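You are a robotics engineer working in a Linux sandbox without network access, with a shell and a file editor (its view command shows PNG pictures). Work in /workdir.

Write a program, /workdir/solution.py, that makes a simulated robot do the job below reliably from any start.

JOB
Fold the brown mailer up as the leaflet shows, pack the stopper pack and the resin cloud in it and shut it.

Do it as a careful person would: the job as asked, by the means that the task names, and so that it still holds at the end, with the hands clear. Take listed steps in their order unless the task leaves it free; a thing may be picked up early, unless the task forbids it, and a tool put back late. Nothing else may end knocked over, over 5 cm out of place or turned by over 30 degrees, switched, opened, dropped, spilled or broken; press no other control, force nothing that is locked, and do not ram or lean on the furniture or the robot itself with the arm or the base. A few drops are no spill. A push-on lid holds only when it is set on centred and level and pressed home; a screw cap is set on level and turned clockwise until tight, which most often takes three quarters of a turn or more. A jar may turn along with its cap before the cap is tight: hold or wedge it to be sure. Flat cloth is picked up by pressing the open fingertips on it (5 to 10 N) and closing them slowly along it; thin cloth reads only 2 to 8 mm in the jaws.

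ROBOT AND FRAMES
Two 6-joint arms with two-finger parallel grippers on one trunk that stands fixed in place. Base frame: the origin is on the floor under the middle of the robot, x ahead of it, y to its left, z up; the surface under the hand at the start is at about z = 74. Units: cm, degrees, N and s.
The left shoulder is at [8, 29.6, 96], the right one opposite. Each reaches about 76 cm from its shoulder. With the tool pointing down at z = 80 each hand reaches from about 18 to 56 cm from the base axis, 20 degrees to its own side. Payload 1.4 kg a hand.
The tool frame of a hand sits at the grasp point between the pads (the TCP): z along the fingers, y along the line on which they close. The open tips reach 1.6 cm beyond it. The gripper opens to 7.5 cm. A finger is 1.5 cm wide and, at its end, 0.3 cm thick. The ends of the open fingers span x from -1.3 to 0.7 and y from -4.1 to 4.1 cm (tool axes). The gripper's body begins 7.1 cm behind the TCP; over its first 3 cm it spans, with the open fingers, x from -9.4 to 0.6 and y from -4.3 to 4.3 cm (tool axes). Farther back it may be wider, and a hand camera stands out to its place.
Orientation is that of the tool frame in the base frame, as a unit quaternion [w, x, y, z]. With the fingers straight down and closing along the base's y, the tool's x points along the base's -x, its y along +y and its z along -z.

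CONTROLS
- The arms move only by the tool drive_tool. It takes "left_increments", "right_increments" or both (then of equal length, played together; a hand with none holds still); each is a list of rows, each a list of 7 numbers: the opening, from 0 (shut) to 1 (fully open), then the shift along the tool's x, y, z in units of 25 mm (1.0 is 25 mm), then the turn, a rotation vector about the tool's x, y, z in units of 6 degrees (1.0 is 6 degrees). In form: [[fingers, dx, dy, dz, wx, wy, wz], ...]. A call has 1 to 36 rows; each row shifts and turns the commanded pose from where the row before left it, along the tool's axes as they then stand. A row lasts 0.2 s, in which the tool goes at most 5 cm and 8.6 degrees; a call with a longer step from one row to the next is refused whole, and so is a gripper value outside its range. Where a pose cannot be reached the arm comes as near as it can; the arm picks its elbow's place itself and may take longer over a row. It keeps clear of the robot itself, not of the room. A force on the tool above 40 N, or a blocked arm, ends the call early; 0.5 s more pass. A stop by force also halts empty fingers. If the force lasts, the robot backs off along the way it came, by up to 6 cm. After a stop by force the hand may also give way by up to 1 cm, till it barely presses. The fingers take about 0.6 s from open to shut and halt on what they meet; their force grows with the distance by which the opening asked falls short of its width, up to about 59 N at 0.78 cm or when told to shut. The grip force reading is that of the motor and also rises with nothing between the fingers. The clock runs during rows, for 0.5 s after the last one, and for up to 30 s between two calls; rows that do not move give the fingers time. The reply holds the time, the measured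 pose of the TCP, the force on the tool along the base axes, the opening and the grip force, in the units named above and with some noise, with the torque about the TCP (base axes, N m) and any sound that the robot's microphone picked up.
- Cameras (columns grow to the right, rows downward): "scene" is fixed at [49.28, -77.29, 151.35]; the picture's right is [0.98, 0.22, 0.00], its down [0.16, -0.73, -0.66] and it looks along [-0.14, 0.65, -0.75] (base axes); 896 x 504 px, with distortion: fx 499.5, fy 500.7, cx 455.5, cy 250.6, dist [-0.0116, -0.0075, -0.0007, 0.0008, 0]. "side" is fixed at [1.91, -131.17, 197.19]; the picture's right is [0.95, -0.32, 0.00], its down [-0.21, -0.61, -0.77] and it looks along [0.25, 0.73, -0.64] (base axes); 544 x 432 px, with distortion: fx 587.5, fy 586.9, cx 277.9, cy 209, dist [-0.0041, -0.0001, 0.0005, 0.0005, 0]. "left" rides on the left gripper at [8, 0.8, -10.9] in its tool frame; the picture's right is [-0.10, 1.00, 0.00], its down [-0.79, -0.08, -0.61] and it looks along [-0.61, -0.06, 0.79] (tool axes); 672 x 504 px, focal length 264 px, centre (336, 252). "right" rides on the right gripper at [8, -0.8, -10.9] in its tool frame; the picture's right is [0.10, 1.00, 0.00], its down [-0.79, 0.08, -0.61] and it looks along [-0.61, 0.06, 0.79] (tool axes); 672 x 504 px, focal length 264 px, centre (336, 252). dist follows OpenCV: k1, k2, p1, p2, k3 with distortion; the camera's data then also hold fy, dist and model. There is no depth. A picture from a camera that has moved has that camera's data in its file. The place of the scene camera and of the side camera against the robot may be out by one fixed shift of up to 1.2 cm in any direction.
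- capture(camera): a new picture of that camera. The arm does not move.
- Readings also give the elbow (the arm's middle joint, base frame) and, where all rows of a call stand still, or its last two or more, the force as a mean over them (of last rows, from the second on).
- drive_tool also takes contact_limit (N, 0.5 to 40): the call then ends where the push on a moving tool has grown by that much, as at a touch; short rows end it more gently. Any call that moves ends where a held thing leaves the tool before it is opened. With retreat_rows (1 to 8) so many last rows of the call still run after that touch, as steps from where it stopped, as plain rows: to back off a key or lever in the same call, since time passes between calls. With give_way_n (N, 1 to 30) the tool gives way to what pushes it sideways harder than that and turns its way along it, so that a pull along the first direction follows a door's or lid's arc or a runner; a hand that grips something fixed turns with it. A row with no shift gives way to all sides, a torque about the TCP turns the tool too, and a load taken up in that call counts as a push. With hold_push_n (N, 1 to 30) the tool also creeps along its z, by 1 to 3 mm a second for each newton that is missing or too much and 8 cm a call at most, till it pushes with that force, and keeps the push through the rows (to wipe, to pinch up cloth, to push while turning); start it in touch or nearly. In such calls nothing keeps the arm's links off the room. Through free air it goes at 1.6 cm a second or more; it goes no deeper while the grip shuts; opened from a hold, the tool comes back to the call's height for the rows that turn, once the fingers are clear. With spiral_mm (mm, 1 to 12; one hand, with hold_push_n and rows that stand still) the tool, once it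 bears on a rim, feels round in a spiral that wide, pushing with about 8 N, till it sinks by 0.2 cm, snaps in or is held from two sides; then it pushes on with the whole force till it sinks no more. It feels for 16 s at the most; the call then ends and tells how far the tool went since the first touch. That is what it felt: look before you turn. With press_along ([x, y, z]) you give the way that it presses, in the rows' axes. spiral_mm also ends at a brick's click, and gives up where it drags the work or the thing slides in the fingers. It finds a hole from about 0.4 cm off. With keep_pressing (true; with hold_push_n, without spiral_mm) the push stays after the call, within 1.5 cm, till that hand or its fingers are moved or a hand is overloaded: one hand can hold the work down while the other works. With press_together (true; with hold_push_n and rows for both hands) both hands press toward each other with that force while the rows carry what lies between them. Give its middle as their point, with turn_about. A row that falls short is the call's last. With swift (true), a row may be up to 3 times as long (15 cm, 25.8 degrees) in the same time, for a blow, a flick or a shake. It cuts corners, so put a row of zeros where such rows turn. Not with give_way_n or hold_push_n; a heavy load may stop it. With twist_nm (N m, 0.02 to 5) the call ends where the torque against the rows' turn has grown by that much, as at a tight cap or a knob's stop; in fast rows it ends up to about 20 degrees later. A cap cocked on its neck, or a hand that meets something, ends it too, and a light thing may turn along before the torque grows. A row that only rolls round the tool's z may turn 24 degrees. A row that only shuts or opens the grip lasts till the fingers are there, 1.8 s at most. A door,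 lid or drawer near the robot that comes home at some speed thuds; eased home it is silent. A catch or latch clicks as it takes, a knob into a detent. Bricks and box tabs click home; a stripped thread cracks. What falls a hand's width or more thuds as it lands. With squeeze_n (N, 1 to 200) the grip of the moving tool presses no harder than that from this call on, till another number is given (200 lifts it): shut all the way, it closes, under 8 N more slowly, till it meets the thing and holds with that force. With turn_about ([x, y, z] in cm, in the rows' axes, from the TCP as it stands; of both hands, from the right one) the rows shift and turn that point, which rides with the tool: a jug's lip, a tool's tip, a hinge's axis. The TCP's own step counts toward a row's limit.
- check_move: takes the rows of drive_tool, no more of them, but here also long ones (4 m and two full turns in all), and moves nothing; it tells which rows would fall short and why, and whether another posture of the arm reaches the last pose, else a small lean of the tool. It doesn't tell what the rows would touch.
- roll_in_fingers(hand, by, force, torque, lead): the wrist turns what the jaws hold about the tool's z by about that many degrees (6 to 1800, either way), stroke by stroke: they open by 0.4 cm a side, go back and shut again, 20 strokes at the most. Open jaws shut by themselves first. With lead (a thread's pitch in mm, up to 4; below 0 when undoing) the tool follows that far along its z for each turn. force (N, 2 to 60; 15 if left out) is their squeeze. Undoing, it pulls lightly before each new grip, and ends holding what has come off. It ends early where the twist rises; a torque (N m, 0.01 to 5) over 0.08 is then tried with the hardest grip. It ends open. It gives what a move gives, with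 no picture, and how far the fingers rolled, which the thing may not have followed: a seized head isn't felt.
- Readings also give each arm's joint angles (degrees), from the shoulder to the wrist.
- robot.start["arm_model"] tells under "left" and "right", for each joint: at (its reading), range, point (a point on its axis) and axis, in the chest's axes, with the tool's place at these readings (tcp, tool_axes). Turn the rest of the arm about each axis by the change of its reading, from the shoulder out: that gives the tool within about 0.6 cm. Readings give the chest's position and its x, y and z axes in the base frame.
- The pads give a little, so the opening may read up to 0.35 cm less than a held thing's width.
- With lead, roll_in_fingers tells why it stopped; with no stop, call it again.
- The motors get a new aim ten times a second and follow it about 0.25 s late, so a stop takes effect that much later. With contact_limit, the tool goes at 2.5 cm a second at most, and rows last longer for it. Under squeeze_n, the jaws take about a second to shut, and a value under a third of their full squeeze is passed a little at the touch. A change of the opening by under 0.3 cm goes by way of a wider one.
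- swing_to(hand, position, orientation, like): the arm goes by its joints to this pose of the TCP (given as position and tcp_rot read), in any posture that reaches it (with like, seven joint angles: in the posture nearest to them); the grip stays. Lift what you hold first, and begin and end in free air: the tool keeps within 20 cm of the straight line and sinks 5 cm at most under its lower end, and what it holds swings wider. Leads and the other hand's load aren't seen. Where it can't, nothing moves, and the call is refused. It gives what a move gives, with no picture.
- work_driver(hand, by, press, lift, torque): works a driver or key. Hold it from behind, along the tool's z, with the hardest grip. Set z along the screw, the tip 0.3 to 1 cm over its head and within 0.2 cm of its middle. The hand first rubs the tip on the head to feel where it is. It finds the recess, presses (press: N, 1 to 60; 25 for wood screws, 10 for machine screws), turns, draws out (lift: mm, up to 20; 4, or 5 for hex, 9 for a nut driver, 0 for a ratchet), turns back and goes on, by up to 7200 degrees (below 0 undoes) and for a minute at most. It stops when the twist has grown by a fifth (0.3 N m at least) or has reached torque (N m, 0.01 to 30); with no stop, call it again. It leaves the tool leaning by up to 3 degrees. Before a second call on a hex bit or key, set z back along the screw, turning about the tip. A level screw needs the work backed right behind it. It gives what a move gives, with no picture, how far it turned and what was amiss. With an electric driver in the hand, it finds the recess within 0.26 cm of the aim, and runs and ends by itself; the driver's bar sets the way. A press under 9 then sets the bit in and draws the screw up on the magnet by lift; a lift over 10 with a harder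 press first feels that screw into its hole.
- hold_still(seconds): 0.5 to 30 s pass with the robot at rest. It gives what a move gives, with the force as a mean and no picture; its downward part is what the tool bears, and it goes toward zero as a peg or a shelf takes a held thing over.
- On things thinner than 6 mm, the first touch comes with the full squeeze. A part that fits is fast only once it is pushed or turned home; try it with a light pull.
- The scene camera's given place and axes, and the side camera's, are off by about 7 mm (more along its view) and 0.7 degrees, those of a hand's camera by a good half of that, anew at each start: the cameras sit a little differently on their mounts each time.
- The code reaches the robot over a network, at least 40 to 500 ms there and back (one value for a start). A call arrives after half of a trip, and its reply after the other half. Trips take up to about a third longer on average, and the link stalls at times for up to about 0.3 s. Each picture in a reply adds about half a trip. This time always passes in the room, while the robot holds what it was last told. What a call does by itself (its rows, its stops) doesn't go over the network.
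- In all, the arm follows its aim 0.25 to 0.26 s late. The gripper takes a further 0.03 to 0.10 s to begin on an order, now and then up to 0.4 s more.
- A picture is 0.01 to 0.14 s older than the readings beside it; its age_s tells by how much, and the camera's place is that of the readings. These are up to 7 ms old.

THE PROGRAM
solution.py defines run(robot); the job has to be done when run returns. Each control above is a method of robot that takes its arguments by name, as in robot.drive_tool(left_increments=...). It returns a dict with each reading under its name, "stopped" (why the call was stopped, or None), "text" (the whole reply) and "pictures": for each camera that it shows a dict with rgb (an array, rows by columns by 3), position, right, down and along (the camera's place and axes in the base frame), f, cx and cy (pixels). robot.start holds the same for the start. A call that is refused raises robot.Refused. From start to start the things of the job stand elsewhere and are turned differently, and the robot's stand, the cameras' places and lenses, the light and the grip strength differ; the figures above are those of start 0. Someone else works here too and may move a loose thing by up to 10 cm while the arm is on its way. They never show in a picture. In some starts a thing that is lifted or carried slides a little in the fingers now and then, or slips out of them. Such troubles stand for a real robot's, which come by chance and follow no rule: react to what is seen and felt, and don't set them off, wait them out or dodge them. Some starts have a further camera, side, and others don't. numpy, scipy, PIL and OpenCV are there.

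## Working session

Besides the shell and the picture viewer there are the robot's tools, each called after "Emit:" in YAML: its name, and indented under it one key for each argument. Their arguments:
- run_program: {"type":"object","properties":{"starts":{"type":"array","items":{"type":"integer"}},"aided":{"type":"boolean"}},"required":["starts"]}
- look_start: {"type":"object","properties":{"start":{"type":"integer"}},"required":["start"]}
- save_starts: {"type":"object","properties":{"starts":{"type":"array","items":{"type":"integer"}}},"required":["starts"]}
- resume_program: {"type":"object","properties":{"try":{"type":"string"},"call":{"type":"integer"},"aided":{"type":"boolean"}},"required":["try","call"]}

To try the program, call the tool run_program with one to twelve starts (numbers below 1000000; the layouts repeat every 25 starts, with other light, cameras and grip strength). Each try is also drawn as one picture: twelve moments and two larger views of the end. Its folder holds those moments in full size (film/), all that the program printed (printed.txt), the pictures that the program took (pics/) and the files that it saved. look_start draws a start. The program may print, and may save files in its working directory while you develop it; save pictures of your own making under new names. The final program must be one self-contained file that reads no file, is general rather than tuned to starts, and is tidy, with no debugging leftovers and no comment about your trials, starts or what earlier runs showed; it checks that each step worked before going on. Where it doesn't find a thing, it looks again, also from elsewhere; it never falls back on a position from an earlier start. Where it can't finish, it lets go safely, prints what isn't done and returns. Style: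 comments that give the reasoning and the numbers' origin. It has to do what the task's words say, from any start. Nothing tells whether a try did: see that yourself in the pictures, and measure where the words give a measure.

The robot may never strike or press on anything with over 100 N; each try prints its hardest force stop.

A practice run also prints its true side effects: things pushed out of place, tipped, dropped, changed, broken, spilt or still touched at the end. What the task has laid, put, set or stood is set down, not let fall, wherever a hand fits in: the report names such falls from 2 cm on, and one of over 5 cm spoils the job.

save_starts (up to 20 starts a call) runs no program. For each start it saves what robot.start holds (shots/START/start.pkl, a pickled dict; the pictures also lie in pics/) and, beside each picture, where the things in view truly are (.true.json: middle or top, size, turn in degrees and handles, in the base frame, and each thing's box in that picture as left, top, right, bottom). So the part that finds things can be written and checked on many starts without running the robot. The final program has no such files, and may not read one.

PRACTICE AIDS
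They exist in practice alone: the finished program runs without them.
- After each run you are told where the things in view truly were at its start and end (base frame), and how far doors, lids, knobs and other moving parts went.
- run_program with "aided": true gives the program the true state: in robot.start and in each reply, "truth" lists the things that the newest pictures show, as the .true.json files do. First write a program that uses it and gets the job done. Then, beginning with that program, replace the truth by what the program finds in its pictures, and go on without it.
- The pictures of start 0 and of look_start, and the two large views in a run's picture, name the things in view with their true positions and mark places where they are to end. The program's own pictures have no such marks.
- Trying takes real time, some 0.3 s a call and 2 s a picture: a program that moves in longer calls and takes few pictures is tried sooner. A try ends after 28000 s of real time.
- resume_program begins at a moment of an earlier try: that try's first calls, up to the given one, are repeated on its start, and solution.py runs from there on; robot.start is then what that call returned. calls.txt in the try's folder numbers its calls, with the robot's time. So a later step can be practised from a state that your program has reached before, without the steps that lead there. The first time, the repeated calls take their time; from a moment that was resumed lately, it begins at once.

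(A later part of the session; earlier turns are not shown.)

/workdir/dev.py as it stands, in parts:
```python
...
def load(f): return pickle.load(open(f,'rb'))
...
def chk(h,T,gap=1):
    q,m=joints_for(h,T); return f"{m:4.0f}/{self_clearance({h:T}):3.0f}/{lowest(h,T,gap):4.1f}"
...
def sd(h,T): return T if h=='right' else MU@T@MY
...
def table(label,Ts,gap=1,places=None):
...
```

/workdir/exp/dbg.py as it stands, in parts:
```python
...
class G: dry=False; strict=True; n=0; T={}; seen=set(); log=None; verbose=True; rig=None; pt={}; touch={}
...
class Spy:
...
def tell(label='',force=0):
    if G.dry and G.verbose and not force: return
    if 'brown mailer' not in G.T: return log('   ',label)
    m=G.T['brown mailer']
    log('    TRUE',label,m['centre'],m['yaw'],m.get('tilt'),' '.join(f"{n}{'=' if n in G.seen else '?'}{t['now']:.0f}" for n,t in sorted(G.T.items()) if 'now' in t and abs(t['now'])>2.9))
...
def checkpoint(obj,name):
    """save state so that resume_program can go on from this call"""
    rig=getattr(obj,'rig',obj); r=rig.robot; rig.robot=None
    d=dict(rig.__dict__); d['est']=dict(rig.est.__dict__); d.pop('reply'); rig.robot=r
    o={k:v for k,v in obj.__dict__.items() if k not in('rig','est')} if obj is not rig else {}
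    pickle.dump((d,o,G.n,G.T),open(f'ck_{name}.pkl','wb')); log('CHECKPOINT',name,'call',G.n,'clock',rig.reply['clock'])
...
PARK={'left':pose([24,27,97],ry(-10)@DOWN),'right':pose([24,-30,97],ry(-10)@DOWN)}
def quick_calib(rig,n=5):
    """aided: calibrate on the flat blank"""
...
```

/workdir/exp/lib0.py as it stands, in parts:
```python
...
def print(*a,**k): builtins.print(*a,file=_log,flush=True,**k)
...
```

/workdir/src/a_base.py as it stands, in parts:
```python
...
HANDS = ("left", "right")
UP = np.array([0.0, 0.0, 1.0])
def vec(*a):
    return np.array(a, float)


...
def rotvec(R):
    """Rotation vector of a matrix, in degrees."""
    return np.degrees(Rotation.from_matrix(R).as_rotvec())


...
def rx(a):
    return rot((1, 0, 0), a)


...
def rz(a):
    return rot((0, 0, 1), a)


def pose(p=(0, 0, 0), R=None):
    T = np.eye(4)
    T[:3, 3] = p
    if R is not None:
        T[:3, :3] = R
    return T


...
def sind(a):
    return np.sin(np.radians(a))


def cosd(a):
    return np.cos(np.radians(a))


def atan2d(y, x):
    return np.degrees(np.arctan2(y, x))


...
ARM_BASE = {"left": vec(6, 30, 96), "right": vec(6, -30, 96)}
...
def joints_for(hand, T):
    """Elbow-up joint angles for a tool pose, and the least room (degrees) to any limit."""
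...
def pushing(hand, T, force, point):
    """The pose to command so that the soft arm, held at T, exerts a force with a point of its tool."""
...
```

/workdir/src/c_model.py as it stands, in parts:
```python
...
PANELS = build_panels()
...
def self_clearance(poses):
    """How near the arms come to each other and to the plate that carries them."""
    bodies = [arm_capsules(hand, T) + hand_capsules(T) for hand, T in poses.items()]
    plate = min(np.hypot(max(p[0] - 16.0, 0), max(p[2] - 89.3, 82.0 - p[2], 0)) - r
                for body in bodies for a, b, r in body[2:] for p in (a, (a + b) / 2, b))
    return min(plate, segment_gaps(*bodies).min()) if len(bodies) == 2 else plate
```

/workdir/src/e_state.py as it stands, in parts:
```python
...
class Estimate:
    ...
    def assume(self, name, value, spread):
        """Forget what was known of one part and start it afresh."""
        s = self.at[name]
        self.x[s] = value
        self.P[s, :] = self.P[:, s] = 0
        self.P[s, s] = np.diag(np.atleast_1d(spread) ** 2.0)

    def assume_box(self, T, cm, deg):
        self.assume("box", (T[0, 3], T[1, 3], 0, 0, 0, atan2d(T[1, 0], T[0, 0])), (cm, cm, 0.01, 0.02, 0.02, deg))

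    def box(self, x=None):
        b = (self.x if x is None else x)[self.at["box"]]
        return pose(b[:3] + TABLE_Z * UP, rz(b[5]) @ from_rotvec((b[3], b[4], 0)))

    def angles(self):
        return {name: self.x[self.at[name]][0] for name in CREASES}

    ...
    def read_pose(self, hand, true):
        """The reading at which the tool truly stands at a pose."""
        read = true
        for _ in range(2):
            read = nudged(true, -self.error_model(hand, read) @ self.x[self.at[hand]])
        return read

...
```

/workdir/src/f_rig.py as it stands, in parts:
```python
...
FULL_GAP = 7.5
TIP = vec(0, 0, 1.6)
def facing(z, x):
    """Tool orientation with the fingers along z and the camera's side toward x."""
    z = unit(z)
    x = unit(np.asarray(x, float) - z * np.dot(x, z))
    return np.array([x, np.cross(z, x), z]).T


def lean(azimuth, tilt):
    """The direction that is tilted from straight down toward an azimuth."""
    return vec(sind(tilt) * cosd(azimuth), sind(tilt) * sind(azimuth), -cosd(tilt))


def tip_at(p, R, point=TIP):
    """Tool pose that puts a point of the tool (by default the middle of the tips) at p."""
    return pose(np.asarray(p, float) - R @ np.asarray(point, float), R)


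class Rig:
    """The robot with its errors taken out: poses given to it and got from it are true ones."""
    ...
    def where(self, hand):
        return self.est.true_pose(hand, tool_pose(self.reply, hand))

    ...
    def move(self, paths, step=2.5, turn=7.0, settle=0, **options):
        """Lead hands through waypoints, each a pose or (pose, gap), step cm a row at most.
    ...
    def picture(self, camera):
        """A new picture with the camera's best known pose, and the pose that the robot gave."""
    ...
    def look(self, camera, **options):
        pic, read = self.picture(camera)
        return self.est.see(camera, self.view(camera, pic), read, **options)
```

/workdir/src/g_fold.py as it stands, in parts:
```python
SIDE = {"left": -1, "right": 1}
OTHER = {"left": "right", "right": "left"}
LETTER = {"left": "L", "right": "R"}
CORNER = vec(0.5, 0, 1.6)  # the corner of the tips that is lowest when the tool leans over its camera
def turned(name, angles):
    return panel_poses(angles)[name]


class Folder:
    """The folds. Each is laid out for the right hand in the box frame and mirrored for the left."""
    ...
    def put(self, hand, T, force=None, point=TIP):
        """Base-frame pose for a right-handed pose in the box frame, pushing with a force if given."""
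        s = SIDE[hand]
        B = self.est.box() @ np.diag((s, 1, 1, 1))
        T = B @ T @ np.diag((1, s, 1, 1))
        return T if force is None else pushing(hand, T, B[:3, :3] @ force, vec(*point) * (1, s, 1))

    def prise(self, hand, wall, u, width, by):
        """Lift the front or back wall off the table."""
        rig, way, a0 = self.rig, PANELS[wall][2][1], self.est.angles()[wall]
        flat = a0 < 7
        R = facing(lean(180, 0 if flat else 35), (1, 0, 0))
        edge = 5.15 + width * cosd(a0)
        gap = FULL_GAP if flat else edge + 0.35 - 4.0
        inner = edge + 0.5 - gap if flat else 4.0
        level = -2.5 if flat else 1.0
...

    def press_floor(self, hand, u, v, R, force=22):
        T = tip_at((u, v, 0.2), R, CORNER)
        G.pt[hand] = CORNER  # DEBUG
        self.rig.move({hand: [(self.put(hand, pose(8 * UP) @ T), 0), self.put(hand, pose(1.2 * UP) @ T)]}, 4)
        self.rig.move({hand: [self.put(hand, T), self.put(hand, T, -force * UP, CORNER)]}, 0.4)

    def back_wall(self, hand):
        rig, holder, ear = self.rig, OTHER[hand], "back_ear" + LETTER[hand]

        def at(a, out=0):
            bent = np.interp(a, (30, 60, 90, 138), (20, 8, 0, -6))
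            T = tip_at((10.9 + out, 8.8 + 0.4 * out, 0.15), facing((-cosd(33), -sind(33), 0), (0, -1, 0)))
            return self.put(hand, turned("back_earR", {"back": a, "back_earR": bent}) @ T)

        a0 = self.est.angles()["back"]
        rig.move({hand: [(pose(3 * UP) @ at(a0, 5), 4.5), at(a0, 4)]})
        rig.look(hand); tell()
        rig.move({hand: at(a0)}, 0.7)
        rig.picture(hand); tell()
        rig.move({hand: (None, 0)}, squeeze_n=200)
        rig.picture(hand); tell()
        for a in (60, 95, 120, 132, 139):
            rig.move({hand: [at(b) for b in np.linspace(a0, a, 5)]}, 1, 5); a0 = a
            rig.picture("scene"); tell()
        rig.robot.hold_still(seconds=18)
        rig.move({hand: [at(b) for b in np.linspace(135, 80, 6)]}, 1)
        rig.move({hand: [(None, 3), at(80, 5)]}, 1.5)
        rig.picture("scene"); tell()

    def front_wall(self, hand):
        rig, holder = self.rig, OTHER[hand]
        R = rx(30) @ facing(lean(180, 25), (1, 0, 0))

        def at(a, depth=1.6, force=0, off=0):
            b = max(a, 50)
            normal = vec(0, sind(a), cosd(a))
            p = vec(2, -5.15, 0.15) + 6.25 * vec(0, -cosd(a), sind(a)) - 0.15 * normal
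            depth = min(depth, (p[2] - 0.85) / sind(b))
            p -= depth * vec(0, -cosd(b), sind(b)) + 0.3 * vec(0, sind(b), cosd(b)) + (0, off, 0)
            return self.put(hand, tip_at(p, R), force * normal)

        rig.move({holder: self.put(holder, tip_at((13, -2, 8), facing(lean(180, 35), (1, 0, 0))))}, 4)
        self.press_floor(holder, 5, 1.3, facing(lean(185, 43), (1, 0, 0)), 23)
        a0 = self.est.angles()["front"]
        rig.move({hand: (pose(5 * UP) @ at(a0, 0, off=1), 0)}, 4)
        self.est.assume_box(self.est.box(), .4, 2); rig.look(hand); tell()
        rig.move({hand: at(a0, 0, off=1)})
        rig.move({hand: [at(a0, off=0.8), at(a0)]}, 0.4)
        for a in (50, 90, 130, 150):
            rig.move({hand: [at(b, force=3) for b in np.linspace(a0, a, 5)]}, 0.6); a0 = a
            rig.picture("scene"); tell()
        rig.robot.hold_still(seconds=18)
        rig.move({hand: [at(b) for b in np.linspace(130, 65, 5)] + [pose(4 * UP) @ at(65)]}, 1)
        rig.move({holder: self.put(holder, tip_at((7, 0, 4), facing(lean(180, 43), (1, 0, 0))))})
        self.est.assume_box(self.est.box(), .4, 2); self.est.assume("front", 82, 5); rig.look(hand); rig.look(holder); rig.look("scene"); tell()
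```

```bash
cd /workdir && cat > t.py <<'E'
from dev import *
def ear(wall,a,sl,bent):
    w=1 if wall=='back' else -1
    T=tip_at((10.9,8.8*w,.15),facing((-cosd(sl),-w*sind(sl),0),(0,-w,0)))
    return turned(wall+'_earR',{wall:a,wall+'_earR':bent})@T
for h in HANDS:
 for P in ((41,0,-73),(46,8,-70)):
  print(h,P)
  for sl in (15,25,33,50):
    print(sl,' | '.join(chk(h,pose((P[0],P[1],74),rz(P[2]))@sd(h,ear('front',a,sl,b))) for a,b in ((20,20),(20,35),(20,50),(40,20),(40,35),(90,0),(139,-6),(139,-15))))
E
python3 t.py
```

```text
left (41, 0, -73)
15  -30/ -4/ 0.8 |    7/  1/ 3.1 |   12/  3/ 4.3 |    4/ -1/ 1.7 |   18/  5/ 3.9 |    3/  2/-2.6 |   19/ 10/-1.5 |   29/  8/ 0.5
25  -31/ -4/ 1.1 |    6/ -1/ 3.2 |   16/  2/ 4.4 |    5/ -0/ 3.1 |   15/  4/ 4.2 |   17/  5/ 0.1 |   20/ 11/ 0.3 |   29/  9/ 2.4
33  -24/ -4/ 1.3 |    7/ -2/ 3.3 |   16/  0/ 4.1 |    6/  0/ 3.4 |   14/  4/ 4.4 |   21/  7/ 2.3 |   23/ 12/ 1.7 |   31/ 10/ 3.1
50    2/ -4/ 1.2 |   15/ -4/ 1.7 |   21/ -3/ 2.3 |   12/ -1/ 3.7 |   18/  1/ 4.7 |   33/ 10/ 5.4 |   33/ 15/ 2.9 |   37/ 14/ 3.5
left (46, 8, -70)
15   -9/ -3/ 0.8 |    2/  3/ 3.1 |   -5/  8/ 4.3 |   14/  4/ 1.7 |   -0/  9/ 3.9 |   20/  7/-2.6 |   13/ 14/-1.5 |   22/ 12/ 0.5
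25  -25/ -4/ 1.1 |    6/  1/ 3.2 |    4/  6/ 4.4 |    9/  2/ 3.1 |   12/  9/ 4.2 |   27/ 10/ 0.1 |   18/ 15/ 0.3 |   25/ 13/ 2.4
33  -30/ -4/ 1.3 |    5/  0/ 3.3 |   10/  4/ 4.1 |    7/  2/ 3.4 |   17/  7/ 4.4 |   30/ 12/ 2.3 |   24/ 16/ 1.7 |   29/ 14/ 3.1
50  -20/ -4/ 1.2 |    8/ -1/ 1.7 |   13/  1/ 2.3 |    8/  2/ 3.7 |   15/  5/ 4.7 |   39/ 14/ 5.4 |   20/ 19/ 2.9 |   30/ 18/ 3.5
right (41, 0, -73)
15  -59/ 12/ 0.8 |  -59/ 12/ 3.1 |  -55/ 12/ 4.3 |  -57/ 14/ 1.7 |  -55/ 15/ 3.9 |  -15/ 20/-2.6 |  -19/ 20/-1.5 |   14/ 22/ 0.5
25  -39/ 10/ 1.1 |  -44/ 11/ 3.2 |  -45/ 11/ 4.4 |  -36/ 12/ 3.1 |  -42/ 13/ 4.2 |    4/ 20/ 0.1 |  -30/ 17/ 0.3 |    3/ 24/ 2.4
33  -21/  6/ 1.3 |  -32/  8/ 3.3 |  -37/ 10/ 4.1 |  -21/ 11/ 3.4 |  -31/ 12/ 4.4 |   13/ 19/ 2.3 |  -30/ 17/ 1.7 |   -5/ 22/ 3.1
50   -2/ -1/ 1.2 |  -12/  1/ 1.7 |  -22/  3/ 2.3 |    2/  7/ 3.7 |  -12/ 10/ 4.7 |   26/ 18/ 5.4 |  -30/ 17/ 2.9 |  -25/ 17/ 3.5
right (46, 8, -70)
15  -43/ 18/ 0.8 |  -47/ 18/ 3.1 |  -47/ 18/ 4.3 |  -41/ 20/ 1.7 |  -46/ 21/ 3.9 |    4/ 24/-2.6 |  -34/ 16/-1.5 |   -4/ 17/ 0.5
25  -20/ 15/ 1.1 |  -32/ 17/ 3.2 |  -38/ 17/ 4.4 |  -20/ 18/ 3.1 |  -32/ 19/ 4.2 |   18/ 25/ 0.1 |  -45/ 16/ 0.3 |  -22/ 17/ 2.4
33   -8/ 11/ 1.3 |  -22/ 14/ 3.3 |  -31/ 15/ 4.1 |   -8/ 17/ 3.4 |  -22/ 18/ 4.4 |   24/ 25/ 2.3 |  -53/ 16/ 1.7 |  -35/ 17/ 3.1
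50    7/  5/ 1.2 |   -7/  7/ 1.7 |  -19/  8/ 2.3 |    9/ 13/ 3.7 |   -6/ 16/ 4.7 |   33/ 24/ 5.4 |  -70/ 16/ 2.9 |  -58/ 16/ 3.5
```

```bash
cd /workdir && python3 - <<'E'
import json,glob,numpy as np
for s in range(25):
    T={}
    for f in glob.glob(f'shots/{s}/pics/*.true.json'):
        d=json.load(open(f))
        for t in (d if isinstance(d,list) else d.get('things',d.get('truth'))): T[t['name']]=t
    m=T['brown mailer']; c=np.array(m['centre'][:2]); a=np.radians(m['yaw']); R=np.array([[np.cos(a),-np.sin(a)],[np.sin(a),np.cos(a)]])
    print(s,c,m['yaw'],*[f"{n[:5]} {np.round(T[n]['centre'][:2])} {T[n]['yaw']:.0f} uv{np.round((T[n]['centre'][:2]-c)@R)}" for n in('stopper pack','resin cloud') if n in T])
E
```

```text
0 [44.7  9.5] -96.0 stopp [ 36. -31.] 92 uv[41. -5.] resin [40. 46.] -17 uv[-36.  -8.]
1 [38.2  9.1] -69.0 stopp [ 34. -16.] 65 uv[ 21. -13.] resin [37. 38.] 119 uv[-28.  10.]
2 [47.2 -2.8] -55.0 stopp [ 42. -37.] 175 uv[ 25. -23.] resin [41. 30.] -33 uv[-31.  14.]
3 [41.8 30.9] -25.0 stopp [54.  7.] 42 uv[ 22. -16.] resin [15. 50.] -90 uv[-32.   6.]
4 [40.7 -0.4] -73.0 stopp [ 38. -26.] -40 uv[ 23. -10.] resin [50. 21.] 58 uv[-18.  15.]
5 [46.8 10.2] -106.0 stopp [ 39. -39.] -58 uv[50.  6.] resin [41. 35.] -106 uv[-22. -12.]
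6 [50.3  8. ] -70.0 stopp [ 49. -21.] -112 uv[ 27. -11.] resin [52. 38.] 126 uv[-27.  12.]
7 [38.6  2.9] -117.0 stopp [ 37. -33.] -101 uv[33. 15.] resin [37. 35.] 94 uv[-28. -16.]
8 [45.1  5.1] -112.0 stopp [ 35. -33.] 92 uv[39.  5.] resin [45. 32.] 169 uv[-25. -10.]
9 [51.5  6.7] 37.0 stopp [ 39. -24.] 158 uv[-28. -17.] resin [64. 38.] -139 uv[28. 18.]
10 [48.6 -1.1] -63.0 stopp [ 50. -28.] -59 uv[ 24. -11.] resin [41. 33.] -148 uv[-34.   8.]
11 [37.   1.4] -61.0 stopp [ 40. -30.] 90 uv[ 29. -12.] resin [40. 32.] -162 uv[-25.  17.]
12 [43.4  8.9] -106.0 stopp [ 51. -16.] 36 uv[22. 14.] resin [42. 35.] 140 uv[-25.  -9.]
13 [47.3 -7.7] -101.0 stopp [ 43. -23.] -6 uv[16. -1.] resin [70. 22.] 56 uv[-34.  17.]
14 [44.2  1.3] -127.0 stopp [ 37. -14.] -17 uv[17.  4.] resin [64. 35.] 73 uv[-39.  -4.]
15 [39.1 11. ] -71.0 stopp [ 44. -23.] 85 uv[34. -7.] resin [51. 46.] 49 uv[-29.  23.]
16 [45.2 15.1] -121.0 stopp [ 42. -23.] 38 uv[35. 17.] resin [60. 48.] 44 uv[-36.  -4.]
17 [43.  -0.2] -59.0 stopp [ 39. -24.] 109 uv[ 18. -15.] resin [38. 33.] -162 uv[-31.  13.]
18 [43.5 -8.5] -105.0 stopp [ 51. -35.] 27 uv[23. 14.] resin [54. 34.] 156 uv[-44.  -0.]
19 [42.9 29.2] -4.0 stopp [66. 14.] 109 uv[ 24. -13.] resin [20. 53.] -164 uv[-25.  22.]
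20 [32.9 18. ] -38.0 stopp [54. -6.] 179 uv[31. -6.] resin [20. 46.] -151 uv[-28.  14.]
21 [40.1  4.3] -50.0 stopp [ 42. -22.] 73 uv[ 21. -16.] resin [54. 42.] 175 uv[-20.  34.]
22 [45.3  4.6] -45.0 stopp [ 50. -30.] 129 uv[ 28. -22.] resin [43. 32.] -140 uv[-22.  18.]
23 [35.9 -6.6] -93.0 stopp [ 44. -30.] 86 uv[23.  9.] resin [41. 27.] -55 uv[-34.   3.]
24 [33.3 36.8] -135.0 stopp [48.  4.] -137 uv[13. 33.] resin [15. 56.] 50 uv[ -0. -27.]
```

```bash
cd /workdir && python3 - <<'E'
s=open('src/g_fold.py').read()
a=s.index('    def prise'); b=s.index('    def press_floor')
s=s[:a]+'''    def room(self, hand, T):
        T = self.est.read_pose(hand, T)
        return min(joints_for(hand, T)[1], 4 * self_clearance({hand: T}))

    def prise(self, hand, wall, u, width, squeeze=16, press=14):
        """Lift the front or back wall off the table."""
        rig, way, a0 = self.rig, PANELS[wall][2][1], max(self.est.angles()[wall], 0)
        R = facing(-UP, (1, 0, 0))
        gap = min(FULL_GAP, width * cosd(a0) + 1.4)
        inner = 5.15 + width * cosd(a0) + 0.5 - gap

        def at(a, gap, z=0.25, press=0, both=False, out=0):
            point = TIP + (0, way * gap / 2, 0)
            G.pt[hand] = point * (1, SIDE[hand], 1)  # DEBUG
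            T = tip_at((u + out, way * inner, z - 0.3 * sind(max(a, 0))), rx(way * a) @ R, point)
            return self.put(hand, T, (0, 0, -press), TIP if both else point)

        level = -3.5
        by = max(a for a in range(20, 56, 2) if self.room(hand, at(a, gap - 0.6, press=20)) > 3)
        rig.move({hand: (at(level, gap, 6), gap)}, 4, squeeze_n=200)
        rig.look(hand)
        rig.move({hand: at(level, gap, 1.2 + width * sind(a0))})
        rig.look(hand)
        rig.move({hand: [at(level, gap), at(level, gap, press=press, both=True)]}, 0.3)
        rig.move({hand: [(at(level, gap - 0.5, press=press, both=True), 5.0)]}, settle=5, squeeze_n=squeeze)
        rig.picture(hand); tell((by, rig.reply[hand + "_grip_force"]))
        rig.move({hand: [at(a, gap - 0.6, press=18) for a in np.linspace(0, by, 8)]}, 2, 8)
        rig.picture(hand); tell(rig.reply[hand + "_grip_force"])
        rig.reply = rig.robot.hold_still(seconds=5)
        rig.picture(hand); tell(rig.reply[hand + "_grip_force"])
        a = 0.56 * (by - 10)
        rig.move({hand: [at(a, gap - 0.6, press=15), (at(a, gap - 0.2, press=15), gap - 0.2), None, None,
                         at(a, gap - 0.2, 0.6), at(a, gap - 0.2, 2, out=3)]}, 0.6, 4)
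        self.est.assume(wall, a, 6); self.est.assume_box(self.est.box(), .4, 2)
        self.est.assume(wall + "_ear" + LETTER[hand], 5 * (way > 0), 5); self.est.assume("lid", -2, 2)
        rig.move({hand: self.put(hand, tip_at((u + 3, 6 * way, 8), facing(lean(170, 15), (1, 0, 0))))}, squeeze_n=200)
        rig.look(hand, tries=[{wall: b} for b in np.arange(2, a + 8, 7)]); tell()
        G.pt = {}  # DEBUG

'''+s[b:]
open('src/g_fold.py','w').write(s)
E
cat > exp/e1.py <<'E'
def run(robot):
    rig=Rig(Spy(robot)); j=Folder(rig); quick_calib(rig); checkpoint(j,'cal')
    j.prise('left','front',3.0,6.25); checkpoint(j,'pf')
    j.prise('left','back',10.0,5.9); checkpoint(j,'pb')
E
./mk exp/e1.py
```

```text
(no output)
```

Emit:
run_program:
  starts: [10]
  aided: true

```text
start 10: the program crashed; ended at 47 s after 25 calls; force stops 0; side effects: none; picture: runs/031_start10/film.png
truly, at the start (base frame, cm): brown mailer middle [48.6, -1.1, 74.1], turned -63.0 degrees; stopper pack middle [50.2, -27.7, 75.0], turned -59.0 degrees; brown mailer inside top [48.9, -0.9, 74.3], turned -63.0 degrees; resin cloud middle [40.6, 32.6, 74.9], turned -148.0 degrees; brown mailer left front ear middle [36.4, 4.7, 74.1], turned to -0.0 degrees (shut 90.0, open 0.0); brown mailer left inner wall middle [39.9, 15.6, 74.1], turned to -0.0 degrees (shut 90.0, open 0.0); brown mailer left wall top middle [41.5, 12.6, 74.1], turned to -0.0 degrees (shut 90.0, open 0.0); brown mailer left outer wall middle [43.1, 9.5, 74.1], turned to -0.0 degrees (shut 90.0, open 0.0); brown mailer front wall middle [41.2, -4.9, 74.1], turned to 0.0 degrees (shut 90.0, open 0.0); brown mailer left back ear middle [50.9, 12.2, 74.1], turned to 0.0 degrees (shut 90.0,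 open 0.0); long gold ray middle [40.9, -60.7, 74.6], turned 93.0 degrees; long gold ray middle [46.1, -60.7, 74.6], turned 88.0 degrees; round mirror middle [52.5, -48.0, 74.7], turned -90.0 degrees; brown mailer back wall middle [55.9, 2.7, 74.1], turned to -0.0 degrees (shut 90.0, open 0.0); brown mailer left lid wing middle [58.6, 15.3, 74.1], turned to 0.0 degrees (shut 90.0, open 0.0); long gold ray middle [51.0, -60.7, 74.6], turned 91.0 degrees
truly, at the end (base frame, cm): brown mailer middle [48.6, -1.1, 74.1], turned -63.0 degrees; stopper pack middle [50.2, -27.7, 75.0], turned -59.0 degrees; brown mailer inside top [48.9, -0.9, 74.3], turned -63.0 degrees; resin cloud middle [40.6, 32.6, 74.9], turned -148.0 degrees; brown mailer left inner wall middle [39.9, 15.6, 74.1], turned to -0.0 degrees (shut 90.0, open 0.0); brown mailer left wall top middle [41.5, 12.6, 74.1], turned to -0.0 degrees (shut 90.0, open 0.0); brown mailer left front ear middle [36.4, 4.7, 74.1], turned to -0.0 degrees (shut 90.0, open 0.0); brown mailer right front ear middle [46.2, -14.4, 74.1], turned to -0.0 degrees (shut 90.0, open 0.0); brown mailer left outer wall middle [43.1, 9.5, 74.1], turned to -0.0 degrees (shut 90.0, open 0.0); brown mailer front wall middle [41.2, -4.9, 74.1], turned to 0.0 degrees (shut 90.0, open 0.0); brown mailer left back ear middle [50.9, 12.2, 74.1], turned to 0.0 degrees (shut 90.0, open 0.0); round mirror middle [52.5, -48.0, 74.7], turned -90.0 degrees; brown mailer right wall top middle [55.7, -14.9, 74.1], turned to -0.0 degrees (shut 90.0, open 0.0); brown mailer right outer wall middle [54.1, -11.8, 74.1], turned to -0.0 degrees (shut 90.0, open 0.0); long gold ray middle [40.9, -60.7, 74.6], turned 93.0 degrees; brown mailer right inner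 wall middle [57.2, -17.9, 74.1], turned to -0.0 degrees (shut 90.0, open 0.0)
truly, parts that move: brown mailer left front ear turns from 90 (shut) to 0 (open) degrees: -0 at the start, -0 to -0 on the way, -0 at the end; brown mailer left inner wall turns from 90 (shut) to 0 (open) degrees: -0 at the start, -0 to -0 on the way, -0 at the end; brown mailer left wall top turns from 90 (shut) to 0 (open) degrees: -0 at the start, -0 to -0 on the way, -0 at the end; brown mailer left outer wall turns from 90 (shut) to 0 (open) degrees: -0 at the start, -0 to -0 on the way, -0 at the end; brown mailer front wall turns from 90 (shut) to 0 (open) degrees: 0 at the start, 0 to 0 on the way, 0 at the end; brown mailer left back ear turns from 90 (shut) to 0 (open) degrees: 0 at the start, 0 to 0 on the way, 0 at the end; brown mailer back wall turns from 90 (shut) to 0 (open) degrees: -0 at the start, -0 to -0 on the way, -0 at the end; brown mailer left lid wing turns from 90 (shut) to 0 (open) degrees: 0 at the start, 0 to 0 on the way, 0 at the end
Traceback (most recent call last):
  File "solution.py", line 942, in run
    j.prise('left','front',3.0,6.25); checkpoint(j,'pf')
    ~~~~~~~^^^^^^^^^^^^^^^^^^^^^^^^^
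  File "solution.py", line 788, in prise
    by = max(a for a in range(20, 56, 2) if self.room(hand, at(a, gap - 0.6, press=20)) > 3)
ValueError: max() iterable argument is empty
```

```bash
cd /workdir && ./lg
```

```text
box [48.66 -1.93 0. 0. 0. -63.7 ] [5, 4] | [48.6, -1.1, 74.1] -63.0 0 
CHECKPOINT cal call 25 clock 47.2
```

```bash
cd /workdir && cat > t.py <<'E'
from dev import *
def at(way,u,a,tilt=0,cam=1): return tip_at((u,way*4.4,.25),rx(way*a)@facing(lean(180,tilt),(cam,0,0)),TIP+(0,cam*way*3.45,0))
xs=(36,40,44,48); ys=(-6,0,8,16,24)
for h in HANDS:
  for way,u in((-1,3),(1,10)):
    print(h,way,'yaw -55,-70,-90,-110; y',ys)
    for x in xs:
        print(x,' | '.join(''.join(f"{next((a for a in range(-4,70,2) if (W:=pose((x,y,74),rz(yaw))@sd(h,at(way,u,a))) is not None and min(joints_for(h,W)[1],4*self_clearance({h:W}))<3),70)-2:4d}" for y in ys) for yaw in(-55,-70,-90,-110)))
E
python3 t.py
```

```text
left -1 yaw -55,-70,-90,-110; y (-6, 0, 8, 16, 24)
36   56  60  60  58  56 |   40  46  50  52  52 |   30  36  42  46  48 |   26  32  40  44  50
40   38  50  52  52  50 |   28  38  44  46  46 |   22  30  36  40  42 |   20  28  34  40  44
44    6  36  44  44  44 |   14  28  36  38  40 |   16  24  30  34  36 |   16  22  30  34  38
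48   -6  16  34  36  36 |   -2  18  28  32  32 |    6  18  24  28  32 |   10  18  24  28  32
left 1 yaw -55,-70,-90,-110; y (-6, 0, 8, 16, 24)
36   68  68  68  68  60 |   68  68  66  60  56 |   68  68  64  60  58 |   -6  68  64  60  62
40   68  68  68  68  68 |   68  68  68  68  62 |   -6  68  68  64  62 |   -6  68  68  64  66
44   68  68  68  68  68 |   68  68  68  68  66 |   -6  -6  68  68  66 |   -6  -6  68  68  68
48   -6  68  68  68  68 |   -6  -6  68  68  68 |   -6  -6  -6  68  68 |   -6  -6  -6  -6  -6
right -1 yaw -55,-70,-90,-110; y (-6, 0, 8, 16, 24)
36   36  32  22  10  -6 |   38  32  24   8  -6 |   42  36  26   2  -6 |   50  46  36  -6  -6
40   32  26  18   6  -6 |   32  28  18   2  -6 |   36  30  20  -6  -6 |   42  38  20  -6  -6
44   28  22  14   0  -6 |   28  22  12  -4  -6 |   30  24  10  -6  -6 |   34  28   4  -6  -6
48   22  18   8  -6  -6 |   22  18   6  -6  -6 |   24  18   2  -6  -6 |   26  18  -6  -6  -6
right 1 yaw -55,-70,-90,-110; y (-6, 0, 8, 16, 24)
36   66  68  -6  -6  -6 |   66  68  -6  -6  -6 |   66  68  68  -6  -6 |   68  68  68  68  -6
40   68  -6  -6  -6  -6 |   68  68  -6  -6  -6 |   68  68  -6  -6  -6 |   68  68  68  -6  -6
44   -6  -6  -6  -6  -6 |   -6  -6  -6  -6  -6 |   68  -6  -6  -6  -6 |   68  68  -6  -6  -6
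48   -6  -6  -6  -6  -6 |   -6  -6  -6  -6  -6 |   -6  -6  -6  -6  -6 |   68  -6  -6  -6  -6
```

```bash
cd /workdir && python3 - <<'E'
s=open('src/g_fold.py').read()
a=s.index('    def prise')
s=s[:a]+'''    def fingertip(self, hand, p, press=0):
        """A pose, as upright as the reach allows, with the shut tips at p (base frame)."""
        way = atan2d(*(p - ARM_BASE[hand])[1::-1])
        for tilt in range(10, 51, 2):
            T = tip_at(p, facing(lean(way, tilt), lean(way + 180, 90)), CORNER)
            if self.room(hand, T) > 15:
                break
        return pushing(hand, T, -press * UP, CORNER)

    def slide(self, goal):
        rig = self.rig
        for _ in range(6):
            B = self.est.box()
            turn = rotvec(goal[:3, :3] @ B[:3, :3].T)[2]
            shift = goal[:3, 3] - B[:3, 3]
            if abs(turn) < 4 and np.linalg.norm(shift) < 1.8:
                return
            turn = np.clip(turn, -50, 50)

            def at(h, s, z=0.2, press=0):
                arm = rz((s - 0.5) * turn + 15) @ vec(0, -8.5 * SIDE[h], 0)
                return self.fingertip(h, B[:3, 3] + s * shift + arm + z * UP, press)

            rig.move({h: [(at(h, 0, 6), 0), at(h, 0, 1.2)] for h in HANDS}, 4)
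            rig.move({h: [at(h, 0), at(h, 0, press=9)] for h in HANDS}, 0.4)
            rig.move({h: [at(h, s, press=9) for s in np.linspace(0, 1, 7)] for h in HANDS}, 1.2)
            rig.move({h: [at(h, 1, 2), (at(h, 1, 10), FULL_GAP)] for h in HANDS}, 2)
            self.est.assume_box(pose(goal[:3, 3], rz(turn) @ B[:3, :3]), 1.2, 6)
            for h in HANDS:
                rig.look(h)
            tell()

'''+s[a:]
open('src/g_fold.py','w').write(s)
E
cat > exp/e1.py <<'E'
def run(robot):
    rig=Rig(Spy(robot)); j=Folder(rig); quick_calib(rig); j.slide(pose((42.5,13,74),rz(-60))); checkpoint(j,'cal')
    j.prise('left','front',3.0,6.25); checkpoint(j,'pf')
    j.prise('left','back',10.0,5.9); checkpoint(j,'pb')
E
./mk exp/e1.py; ./sim x=39 y=11 yaw=-71 v=0
```

```text
box [ 39.  11.   0.   0.   0. -71.] [0, 0]
    TRUE  [39.0, 11.0, 74.1] -71 0 
!! close 14 1.0
!! close 15 1.0
!! close 16 1.2
    TRUE  [41.1, 12.2, 74.1] -64 0 
!! close 18 1.3
!! close 19 1.3
    TRUE  [41.8, 12.6, 74.1] -62 0 
CHECKPOINT cal call 21 clock 48.4
!! close 22 -2.0
!! close 23 -2.4
!! close 24 -1.1
!! close 25 -1.3
    TRUE (48, np.float64(16.0)) [41.6, 12.6, 74.1] -62 0 
!! close 26 -5.3
    TRUE 16.0 [41.7, 12.6, 74.1] -62 0 front=52
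    TRUE 16.0 [41.7, 12.6, 74.1] -62 0 front=52
!! close 28 -5.4
!! close 29 -3.4
    TRUE  [41.9, 12.7, 74.1] -62 0 front=23
CHECKPOINT pf call 29 clock 68.6
    TRUE (54, np.float64(16.0)) [41.9, 12.8, 74.1] -63 0 front=23
!! close 34 -0.2
    TRUE 16.0 [41.2, 12.3, 74.2] -63 0 back=53 back_earL=-6 front=23
    TRUE 16.0 [41.4, 11.9, 74.2] -61 0 back=53 back_earL=-10 front=24
!! close 36 -0.5
    TRUE  [37.8, 14.5, 74.7] -59 7 back=22 front=24 lid=-9 wingL=5
CHECKPOINT pb call 37 clock 88.4
sim 88 s in 15
```

```bash
cd /workdir && python3 - <<'E'
s=open('src/g_fold.py').read()
s=s.replace('squeeze=16, press=14):','squeeze=16, press=14, hold=None):')
s=s.replace('''        rig.move({hand: [at(a, gap - 0.6, press=18) for''','''        if hold:
            hold()
        rig.move({hand: [at(a, gap - 0.6, press=18) for''')
s=s.replace('vec(0, -8.5 * SIDE[h], 0)','vec(0, -9.3 * SIDE[h], 0)')
open('src/g_fold.py','w').write(s)
E
cat > exp/e1.py <<'E'
def run(robot):
    rig=Rig(Spy(robot)); j=Folder(rig); quick_calib(rig); j.slide(pose((42.5,13,74),rz(-60))); rig.move({'right':PARK['right']},4); checkpoint(j,'cal')
    j.prise('left','front',3.0,6.25); checkpoint(j,'pf')
    j.prise('left','back',10.0,5.9,hold=lambda:j.press_floor('right',5,-2.5,rx(30)@facing(lean(180,35),(1,0,0)),20)); checkpoint(j,'pb')
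    j.back_wall('left'); checkpoint(j,'b')
E
./mk exp/e1.py; ./sim x=39 y=11 yaw=-71 | grep -v '^[0-9]* [lr] ' | sed -n '/CHECKPOINT pf/,$p' | cut -c1-210
```

```text
CHECKPOINT pf call 26 clock 64.4
    TRUE  [41.4, 12.4, 74.1] -64 0 front=23
    TRUE  [41.4, 12.4, 74.1] -64 0 front=23
    TRUE Lf+0:table=16 [41.4, 12.4, 74.1] -64 0 front=23
    TRUE Lf+0:table=16 Lf+0:back_earL=18 Lf-0:outerL=14 [41.5, 12.5, 74.1] -64 0 front=23
    TRUE Lf+0:back_earL=18 Lf-0:outerL=15 [41.4, 12.5, 74.1] -64 0 front=23
    TRUE Lf+0:back_earL=18 Lf-0:outerL=15 Rf+0:floor=34 [41.4, 12.5, 74.1] -64 0 front=24
    TRUE Lf+0:back_earL=25 Lf-0:outerL=70 Rf+0:floor=39 Lf-0:back_earL=81 [41.3, 12.5, 74.1] -63 0 back=55 back_earL=-6 front=24
    TRUE Lf-0:back_earL=50 Lf+0:back_earL=24 Lf-0:outerL=40 Rf+0:floor=39 [41.0, 12.6, 74.1] -62 0 back=24 front=24
35   >> OVERLOAD right
    TRUE Rf+0:floor=32 [41.0, 12.6, 74.1] -62 0 back=24 front=24
CHECKPOINT pb call 36 clock 92.8
    TRUE Rf+0:floor=31 [41.0, 12.6, 74.1] -62 0 back=23 front=24
    TRUE Rf+0:floor=31 [41.0, 12.6, 74.1] -62 0 back=23 front=24
    TRUE Rf+0:floor=31 Lf+0:back_earL=26 Lf+2:wingL=10 Lf-1:wingL=30 Lf-2:wingL=17 Lf+3:wingL=26 Lf-0:back_earL=14 Lf-3:wingL=10 [41.1, 12.6, 74.1] -62 0 back=23 back_earL=21 front=24 wingL=18
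    TRUE Lf-1:wingL=26 Lf-2:wingL=19 Lf-3:wingL=9 Lf+2:wingL=10 Lf+3:wingL=26 Lf-0:back_earL=15 Lf+0:back_earL=27 Rf+0:floor=29 Lf+1:wingL=2 [41.1, 12.6, 74.1] -62 0 back=59 back_earL=9 front=24 wingL=8
    TRUE Lf-1:wingL=20 Lf-2:wingL=23 Lf-3:wingL=22 Lf+1:wingL=18 Lf+2:wingL=21 Lf+3:wingL=27 Lf-0:back_earL=20 Lf+0:back_earL=29 Rf+0:floor=29 [41.1, 12.6, 74.1] -62 0 back=94 front=24
    TRUE Lf-1:wingL=35 Lf-2:wingL=21 Lf-3:wingL=26 Lf+1:wingL=42 Lf+2:wingL=29 Lf+3:wingL=20 Lf-0:back_earL=35 Lf+0:back_earL=30 Rf+0:floor=30 [41.1, 12.6, 74.1] -62 0 back=119 front=24
!! close 43 0.5
    TRUE Lf-1:wingL=35 Lf-2:wingL=14 Lf-3:wingL=25 Lf+1:wingL=32 Lf+2:wingL=24 Lf+3:wingL=15 Lf-0:back_earL=36 Lf+0:back_earL=31 Rf+0:floor=45 Rpalm:tuck=7 Rpalm:lid=8 [41.2, 12.6, 74.1] -62 0 back=126 front=24
!! unreachable 44 left -8.3 [  1.  48.  79. -96. -35.  75.]
!! close 44 -1.9
    TRUE Lf-1:wingL=13 Lf-2:wingL=26 Lf-3:wingL=10 Lf+1:wingL=17 Lf+2:wingL=44 Lf+3:wingL=19 Lf-0:back_earL=27 Lf+0:back_earL=27 Rf+0:floor=62 Rpalm:lid=16 Rpalm:tuck=11 Lcam:table=27 [41.1, 12.6, 74.1] -62 0 b
44   >> OVERLOAD left
!! close 46 -0.5
    TRUE Lcam:table=4 Lf-2:wingL=26 Lf-3:wingL=24 Lf+2:wingL=40 Lf+3:wingL=24 Lf-0:back_earL=33 Lf+0:back_earL=33 Rf+0:floor=47 Rpalm:lid=15 Rpalm:tuck=10 Lf-1:wingL=44 Lf+1:wingL=31 [41.3, 12.7, 74.1] -62 0 ba
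    TRUE Lf-1:wingL=1 Lf-2:wingL=0 Lf-3:wingL=0 Lf+3:wingL=1 Lf-0:back_earL=2 Lf+0:back_earL=3 Rf+0:floor=25 Lf+2:wingL=0 [41.3, 12.7, 74.1] -62 0 back=74 back_earL=4 front=24 wingL=6
CHECKPOINT b call 47 clock 131.8
sim 132 s in 26
```

```bash
cd /workdir && python3 - <<'E'
s=open('src/g_fold.py').read()
s=s.replace("(20, 8, 0, -6))","(20, 8, 0, -11))")
s=s.replace("for a in (60, 95, 120, 132, 139):","for a in (95, 120, max(a for a in range(120, 142) if self.room(hand, at(a)) > 2)):")
a=s.index('    def front_wall')
s=s[:a]+'''    def front_wall(self, hand):
        rig, holder = self.rig, OTHER[hand]
        R = rx(45) @ facing(lean(180, 10), (1, 0, 0))
        slope = vec(0, cosd(45), -sind(45))

        def at(a, force=0, back=0):
            b = min(a, 50)
            p = 6.25 * vec(0, -cosd(b), sind(b)) + (depth - back) * slope - 0.6 * vec(0, sind(45), cosd(45))
            p = vec(4.5, -5.15, 0.15) + rx(b - a) @ p
            return self.put(hand, tip_at(p, R), force * vec(0, sind(a), cosd(a)))

        rig.move({holder: self.put(holder, tip_at((13, -2, 8), facing(lean(180, 35), (1, 0, 0)))),
                  hand: [pose(5 * UP) @ rig.where(hand), self.put(hand, tip_at((8, -13, 8), R))]}, 4)
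        self.press_floor(holder, 5, 1.3, facing(lean(185, 35), (1, 0, 0)), 20)
        self.est.assume_box(self.est.box(), .4, 2); rig.look(hand); tell()
        a0 = self.est.angles()["front"]
        depth = min((6.25 * sind(a0) - 0.9) / sind(45), 1.8)
        rig.move({hand: (pose(3 * UP) @ at(a0 - 3, back=3.5), 0)}, 4)
        rig.move({hand: [at(a0 - 4, back=3), at(a0 - 3, back=0.5), at(a0)]}, 0.7)
        rig.picture(hand)
        for a in (50, 90, 130, 150):
            rig.move({hand: [at(b, force=3) for b in np.linspace(a0, a, 5)]}, 0.6); a0 = a
            rig.picture("scene"); tell()
        rig.robot.hold_still(seconds=18)
        rig.move({hand: [at(b) for b in np.linspace(130, 65, 5)] + [at(65, back=4)]}, 1)
        rig.move({holder: self.put(holder, tip_at((7, 0, 4), facing(lean(180, 35), (1, 0, 0))))})
        self.est.assume_box(self.est.box(), .4, 2); self.est.assume("front", 82, 5); rig.look(hand); rig.look(holder); rig.look("scene"); tell()
'''
s=s.replace('''        rig.move({hand: [(None, 3), at(80, 5)]}, 1.5)
''','''        rig.move({hand: [(None, 3), at(80, 5)]}, 1.5)
        self.est.assume("back", 80, 5)
''')
open('src/g_fold.py','w').write(s)
E
cat > exp/e1.py <<'E'
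def run(robot):
    rig=Rig(Spy(robot)); j=Folder(rig); quick_calib(rig); j.slide(pose((44.5,13,74),rz(-62))); rig.move({'right':PARK['right']},4); checkpoint(j,'cal')
    j.prise('left','front',3.0,6.25); checkpoint(j,'pf')
    j.prise('left','back',10.0,5.9,hold=lambda:j.press_floor('right',19,-3,facing(lean(150,30),(1,0,0)),15)); checkpoint(j,'pb')
    j.back_wall('left'); checkpoint(j,'b')
    j.front_wall('right'); checkpoint(j,'f')
E
./mk exp/e1.py; ./sim x=39 y=11 yaw=-71 | grep -v '^[0-9]* [lr] ' | sed -n '/CHECKPOINT pb/,$p' | sed 's/Lf[-+][0-9]:\(wingL\|back_earL\)=[0-9]* //g' | cut -c1-210
```

```text
CHECKPOINT pb call 36 clock 92.0
    TRUE Rf+0:innerR=17 [41.5, 12.5, 74.2] -61 0 back=20 front=23 lid=-8
    TRUE Rf+0:innerR=17 Lf+0:table=8 [41.5, 12.5, 74.2] -61 0 back=20 front=23 lid=-8 wingL=3
    TRUE Rf+0:innerR=17 [41.6, 12.6, 74.2] -61 0 back=19 back_earL=21 front=23 wingL=18
    TRUE Rf+0:innerR=17 [41.6, 12.5, 74.2] -61 0 back=94 front=23
    TRUE Rf+0:innerR=18 [41.6, 12.5, 74.2] -61 0 back=119 back_earL=-6 front=23 wingL=-5
!! close 42 0.7
    TRUE Rf+0:innerR=18 [41.7, 12.5, 74.2] -61 0 back=136 back_earL=-10 front=23 wingL=-8
!! close 44 1.3
    TRUE Rf+0:innerR=19 [41.7, 12.5, 74.2] -61 0 back=81 back_earL=3 front=23
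    TRUE Rf+0:innerR=16 [41.7, 12.5, 74.2] -61 0 back=81 back_earL=3 front=23
CHECKPOINT b call 45 clock 129.0
    TRUE Rf+0:innerR=16 [41.6, 12.3, 74.1] -62 0 back=81 back_earL=3 front=23
    TRUE Lw5:tuck=2 [41.6, 12.1, 74.1] -62 0 back=80 back_earL=3 front=23 lid=-8 wingL=3
    TRUE Lw5:tuck=0 Lf+0:floor=27 Lf-0:floor=3 [41.6, 12.1, 74.1] -62 0 back=78 back_earL=3 front=23 lid=-7 wingL=3
    TRUE Lf-0:floor=3 Lf+0:floor=27 Lw5:tuck=0 [41.6, 12.1, 74.1] -62 0 back=78 back_earL=3 front=23 lid=-7 wingL=3
!! close 50 1.3
    TRUE Lf-0:floor=4 Lf+0:floor=29 Lw5:tuck=0 Rf-0:front=1 [41.6, 12.1, 74.1] -62 0 back=78 back_earL=3 front=25 lid=-7 wingL=3
    TRUE Lf-0:floor=4 Lf+0:floor=28 Rf-0:front=2 Lw5:tuck=0 [41.7, 12.1, 74.1] -62 0 back=78 back_earL=3 front=53 lid=-6 wingL=3
    TRUE Lf-0:floor=4 Lf+0:floor=27 Rf-0:front=4 Lw5:tuck=0 [42.2, 12.1, 74.1] -59 0 back=78 back_earL=3 front=78 lid=-6 wingL=3
    TRUE Lf-0:floor=3 Lf+0:floor=22 Rf-0:front=5 Lw5:tuck=0 [42.3, 12.1, 74.1] -59 0 back=78 back_earL=3 front=117 lid=-6 wingL=3
    TRUE Lf-0:floor=3 Lf+0:floor=22 Rf-0:front=6 Rf+0:front=6 Lf-2:front=7 Lw5:tuck=0 [42.3, 12.1, 74.1] -59 0 back=78 back_earL=3 front=135 lid=-6 wingL=3
    TRUE Lf-0:floor=4 Lf+0:floor=22 Lf-2:front=5 Rf+0:front=4 Rf-0:front=4 Lw5:tuck=0 [42.4, 12.1, 74.1] -58 0 back=78 back_earL=4 front=82 lid=-6 wingL=4
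    TRUE Lf-0:floor=2 Lf+0:floor=18 [41.4, 12.8, 74.1] -58 0 back=78 back_earL=4 front=82 lid=-6 wingL=4
CHECKPOINT f call 57 clock 170.8
sim 171 s in 38
```

```bash
cd /workdir && sed -i 's/self.press_floor(holder, 5, 1.3, facing(lean(185, 35), (1, 0, 0)), 20)/self.press_floor(holder, 6, 1.8, facing(lean(175, 43), (1, 0, 0)), 20)/; s/tip_at((7, 0, 4), facing(lean(180, 35)/tip_at((8, 0, 4), facing(lean(175, 43)/' src/g_fold.py && ./mk exp/e1.py
```

```text
(no output)
```

Emit:
run_program:
  starts: [15]
  aided: true

```text
start 15: the program ran to its end; ended at 149 s after 93 calls; force stops 0; side effects: mailer right inner is still touched; picture: runs/032_start15/film.png
truly, at the start (base frame, cm): brown mailer middle [39.1, 11.0, 74.2], turned -71.0 degrees; stopper pack middle [43.8, -23.3, 75.0], turned 85.0 degrees; brown mailer inside top [39.4, 11.1, 74.3], turned -71.0 degrees; resin cloud middle [51.0, 46.2, 74.9], turned 49.0 degrees; brown mailer right front ear middle [34.9, -1.8, 74.2], turned to -0.0 degrees (shut 90.0, open 0.0); brown mailer right wall top middle [44.1, -3.6, 74.2], turned to -0.0 degrees (shut 90.0, open 0.0); brown mailer right inner wall middle [45.2, -6.9, 74.2], turned to -0.0 degrees (shut 90.0, open 0.0); brown mailer right outer wall middle [43.0, -0.4, 74.2], turned to 0.0 degrees (shut 90.0, open 0.0); brown mailer left front ear middle [27.8, 18.5, 74.2], turned to -0.0 degrees (shut 90.0, open 0.0); brown mailer front wall middle [31.2, 8.3, 74.2], turned to -0.0 degrees (shut 90.0, open 0.0); brown mailer left outer wall middle [35.1, 22.3, 74.2], turned to 0.0 degrees (shut 90.0, open 0.0); brown mailer left wall top middle [34.0, 25.6, 74.2], turned to -0.0 degrees (shut 90.0, open 0.0);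 brown mailer left inner wall middle [32.9, 28.8, 74.2], turned to -0.0 degrees (shut 90.0, open 0.0); brown mailer right back ear middle [50.3, 3.5, 74.2], turned to -0.0 degrees (shut 90.0, open 0.0); brown mailer left back ear middle [43.3, 23.8, 74.2], turned to -0.0 degrees (shut 90.0, open 0.0); brown mailer back wall middle [46.9, 13.7, 74.2], turned to -0.0 degrees (shut 90.0, open 0.0)
truly, at the end (base frame, cm): brown mailer middle [43.1, 12.4, 74.2], turned -66.0 degrees; stopper pack middle [43.8, -23.3, 75.0], turned 85.0 degrees; brown mailer inside top [43.4, 12.5, 74.3], turned -66.0 degrees; resin cloud middle [51.0, 46.2, 74.9], turned 49.0 degrees; brown mailer right inner wall middle [50.7, -4.9, 74.1], turned to 0.4 degrees (shut 90.0, open 0.0); brown mailer right wall top middle [49.3, -1.8, 74.1], turned to -0.1 degrees (shut 90.0, open 0.0); brown mailer right outer wall middle [47.9, 1.4, 74.2], turned to -0.4 degrees (shut 90.0, open 0.0); brown mailer left back ear middle [46.2, 25.5, 74.4], turned to 0.1 degrees (shut 90.0, open 0.0); brown mailer right front ear middle [40.1, -0.7, 75.2], turned to 0.1 degrees (shut 90.0, open 0.0); brown mailer left lid wing middle [54.0, 28.1, 74.8], turned to 0.0 degrees (shut 90.0, open 0.0); brown mailer left wall top middle [36.8, 26.5, 74.2], turned to 0.1 degrees (shut 90.0, open 0.0); brown mailer left outer wall middle [38.2, 23.4, 74.2], turned to 0.1 degrees (shut 90.0, open 0.0); brown mailer left inner wall middle [35.5, 29.7, 74.2], turned to 0.0 degrees (shut 90.0, open 0.0); brown mailer right back ear middle [54.8, 5.8, 74.4], turned to 0.1 degrees (shut 90.0, open 0.0); brown mailer back wall middle [50.7, 15.7, 74.4], turned to 4.2 degrees (shut 90.0, open 0.0); brown mailer lid middle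 [58.1, 19.0, 74.9], turned to -1.6 degrees (shut 90.0, open 0.0)
truly, parts that move: brown mailer right front ear turns from 90 (shut) to 0 (open) degrees: -0 at the start, -0 to 0.1 on the way, 0.1 at the end; brown mailer right wall top turns from 90 (shut) to 0 (open) degrees: -0 at the start, -0.1 to 0.2 on the way, -0.1 at the end; brown mailer right inner wall turns from 90 (shut) to 0 (open) degrees: -0 at the start, -0 to 0.4 on the way, 0.4 at the end; brown mailer right outer wall turns from 90 (shut) to 0 (open) degrees: 0 at the start, -0.4 to 0 on the way, -0.4 at the end; brown mailer left front ear turns from 90 (shut) to 0 (open) degrees: -0 at the start, -0 to 0.1 on the way, 0.1 at the end; brown mailer front wall turns from 90 (shut) to 0 (open) degrees: -0 at the start, -0 to 46.9 on the way, 20.7 at the end; brown mailer left outer wall turns from 90 (shut) to 0 (open) degrees: 0 at the start, 0 to 0.1 on the way, 0.1 at the end; brown mailer left wall top turns from 90 (shut) to 0 (open) degrees: -0 at the start, -0 to 0.1 on the way, 0.1 at the end
```

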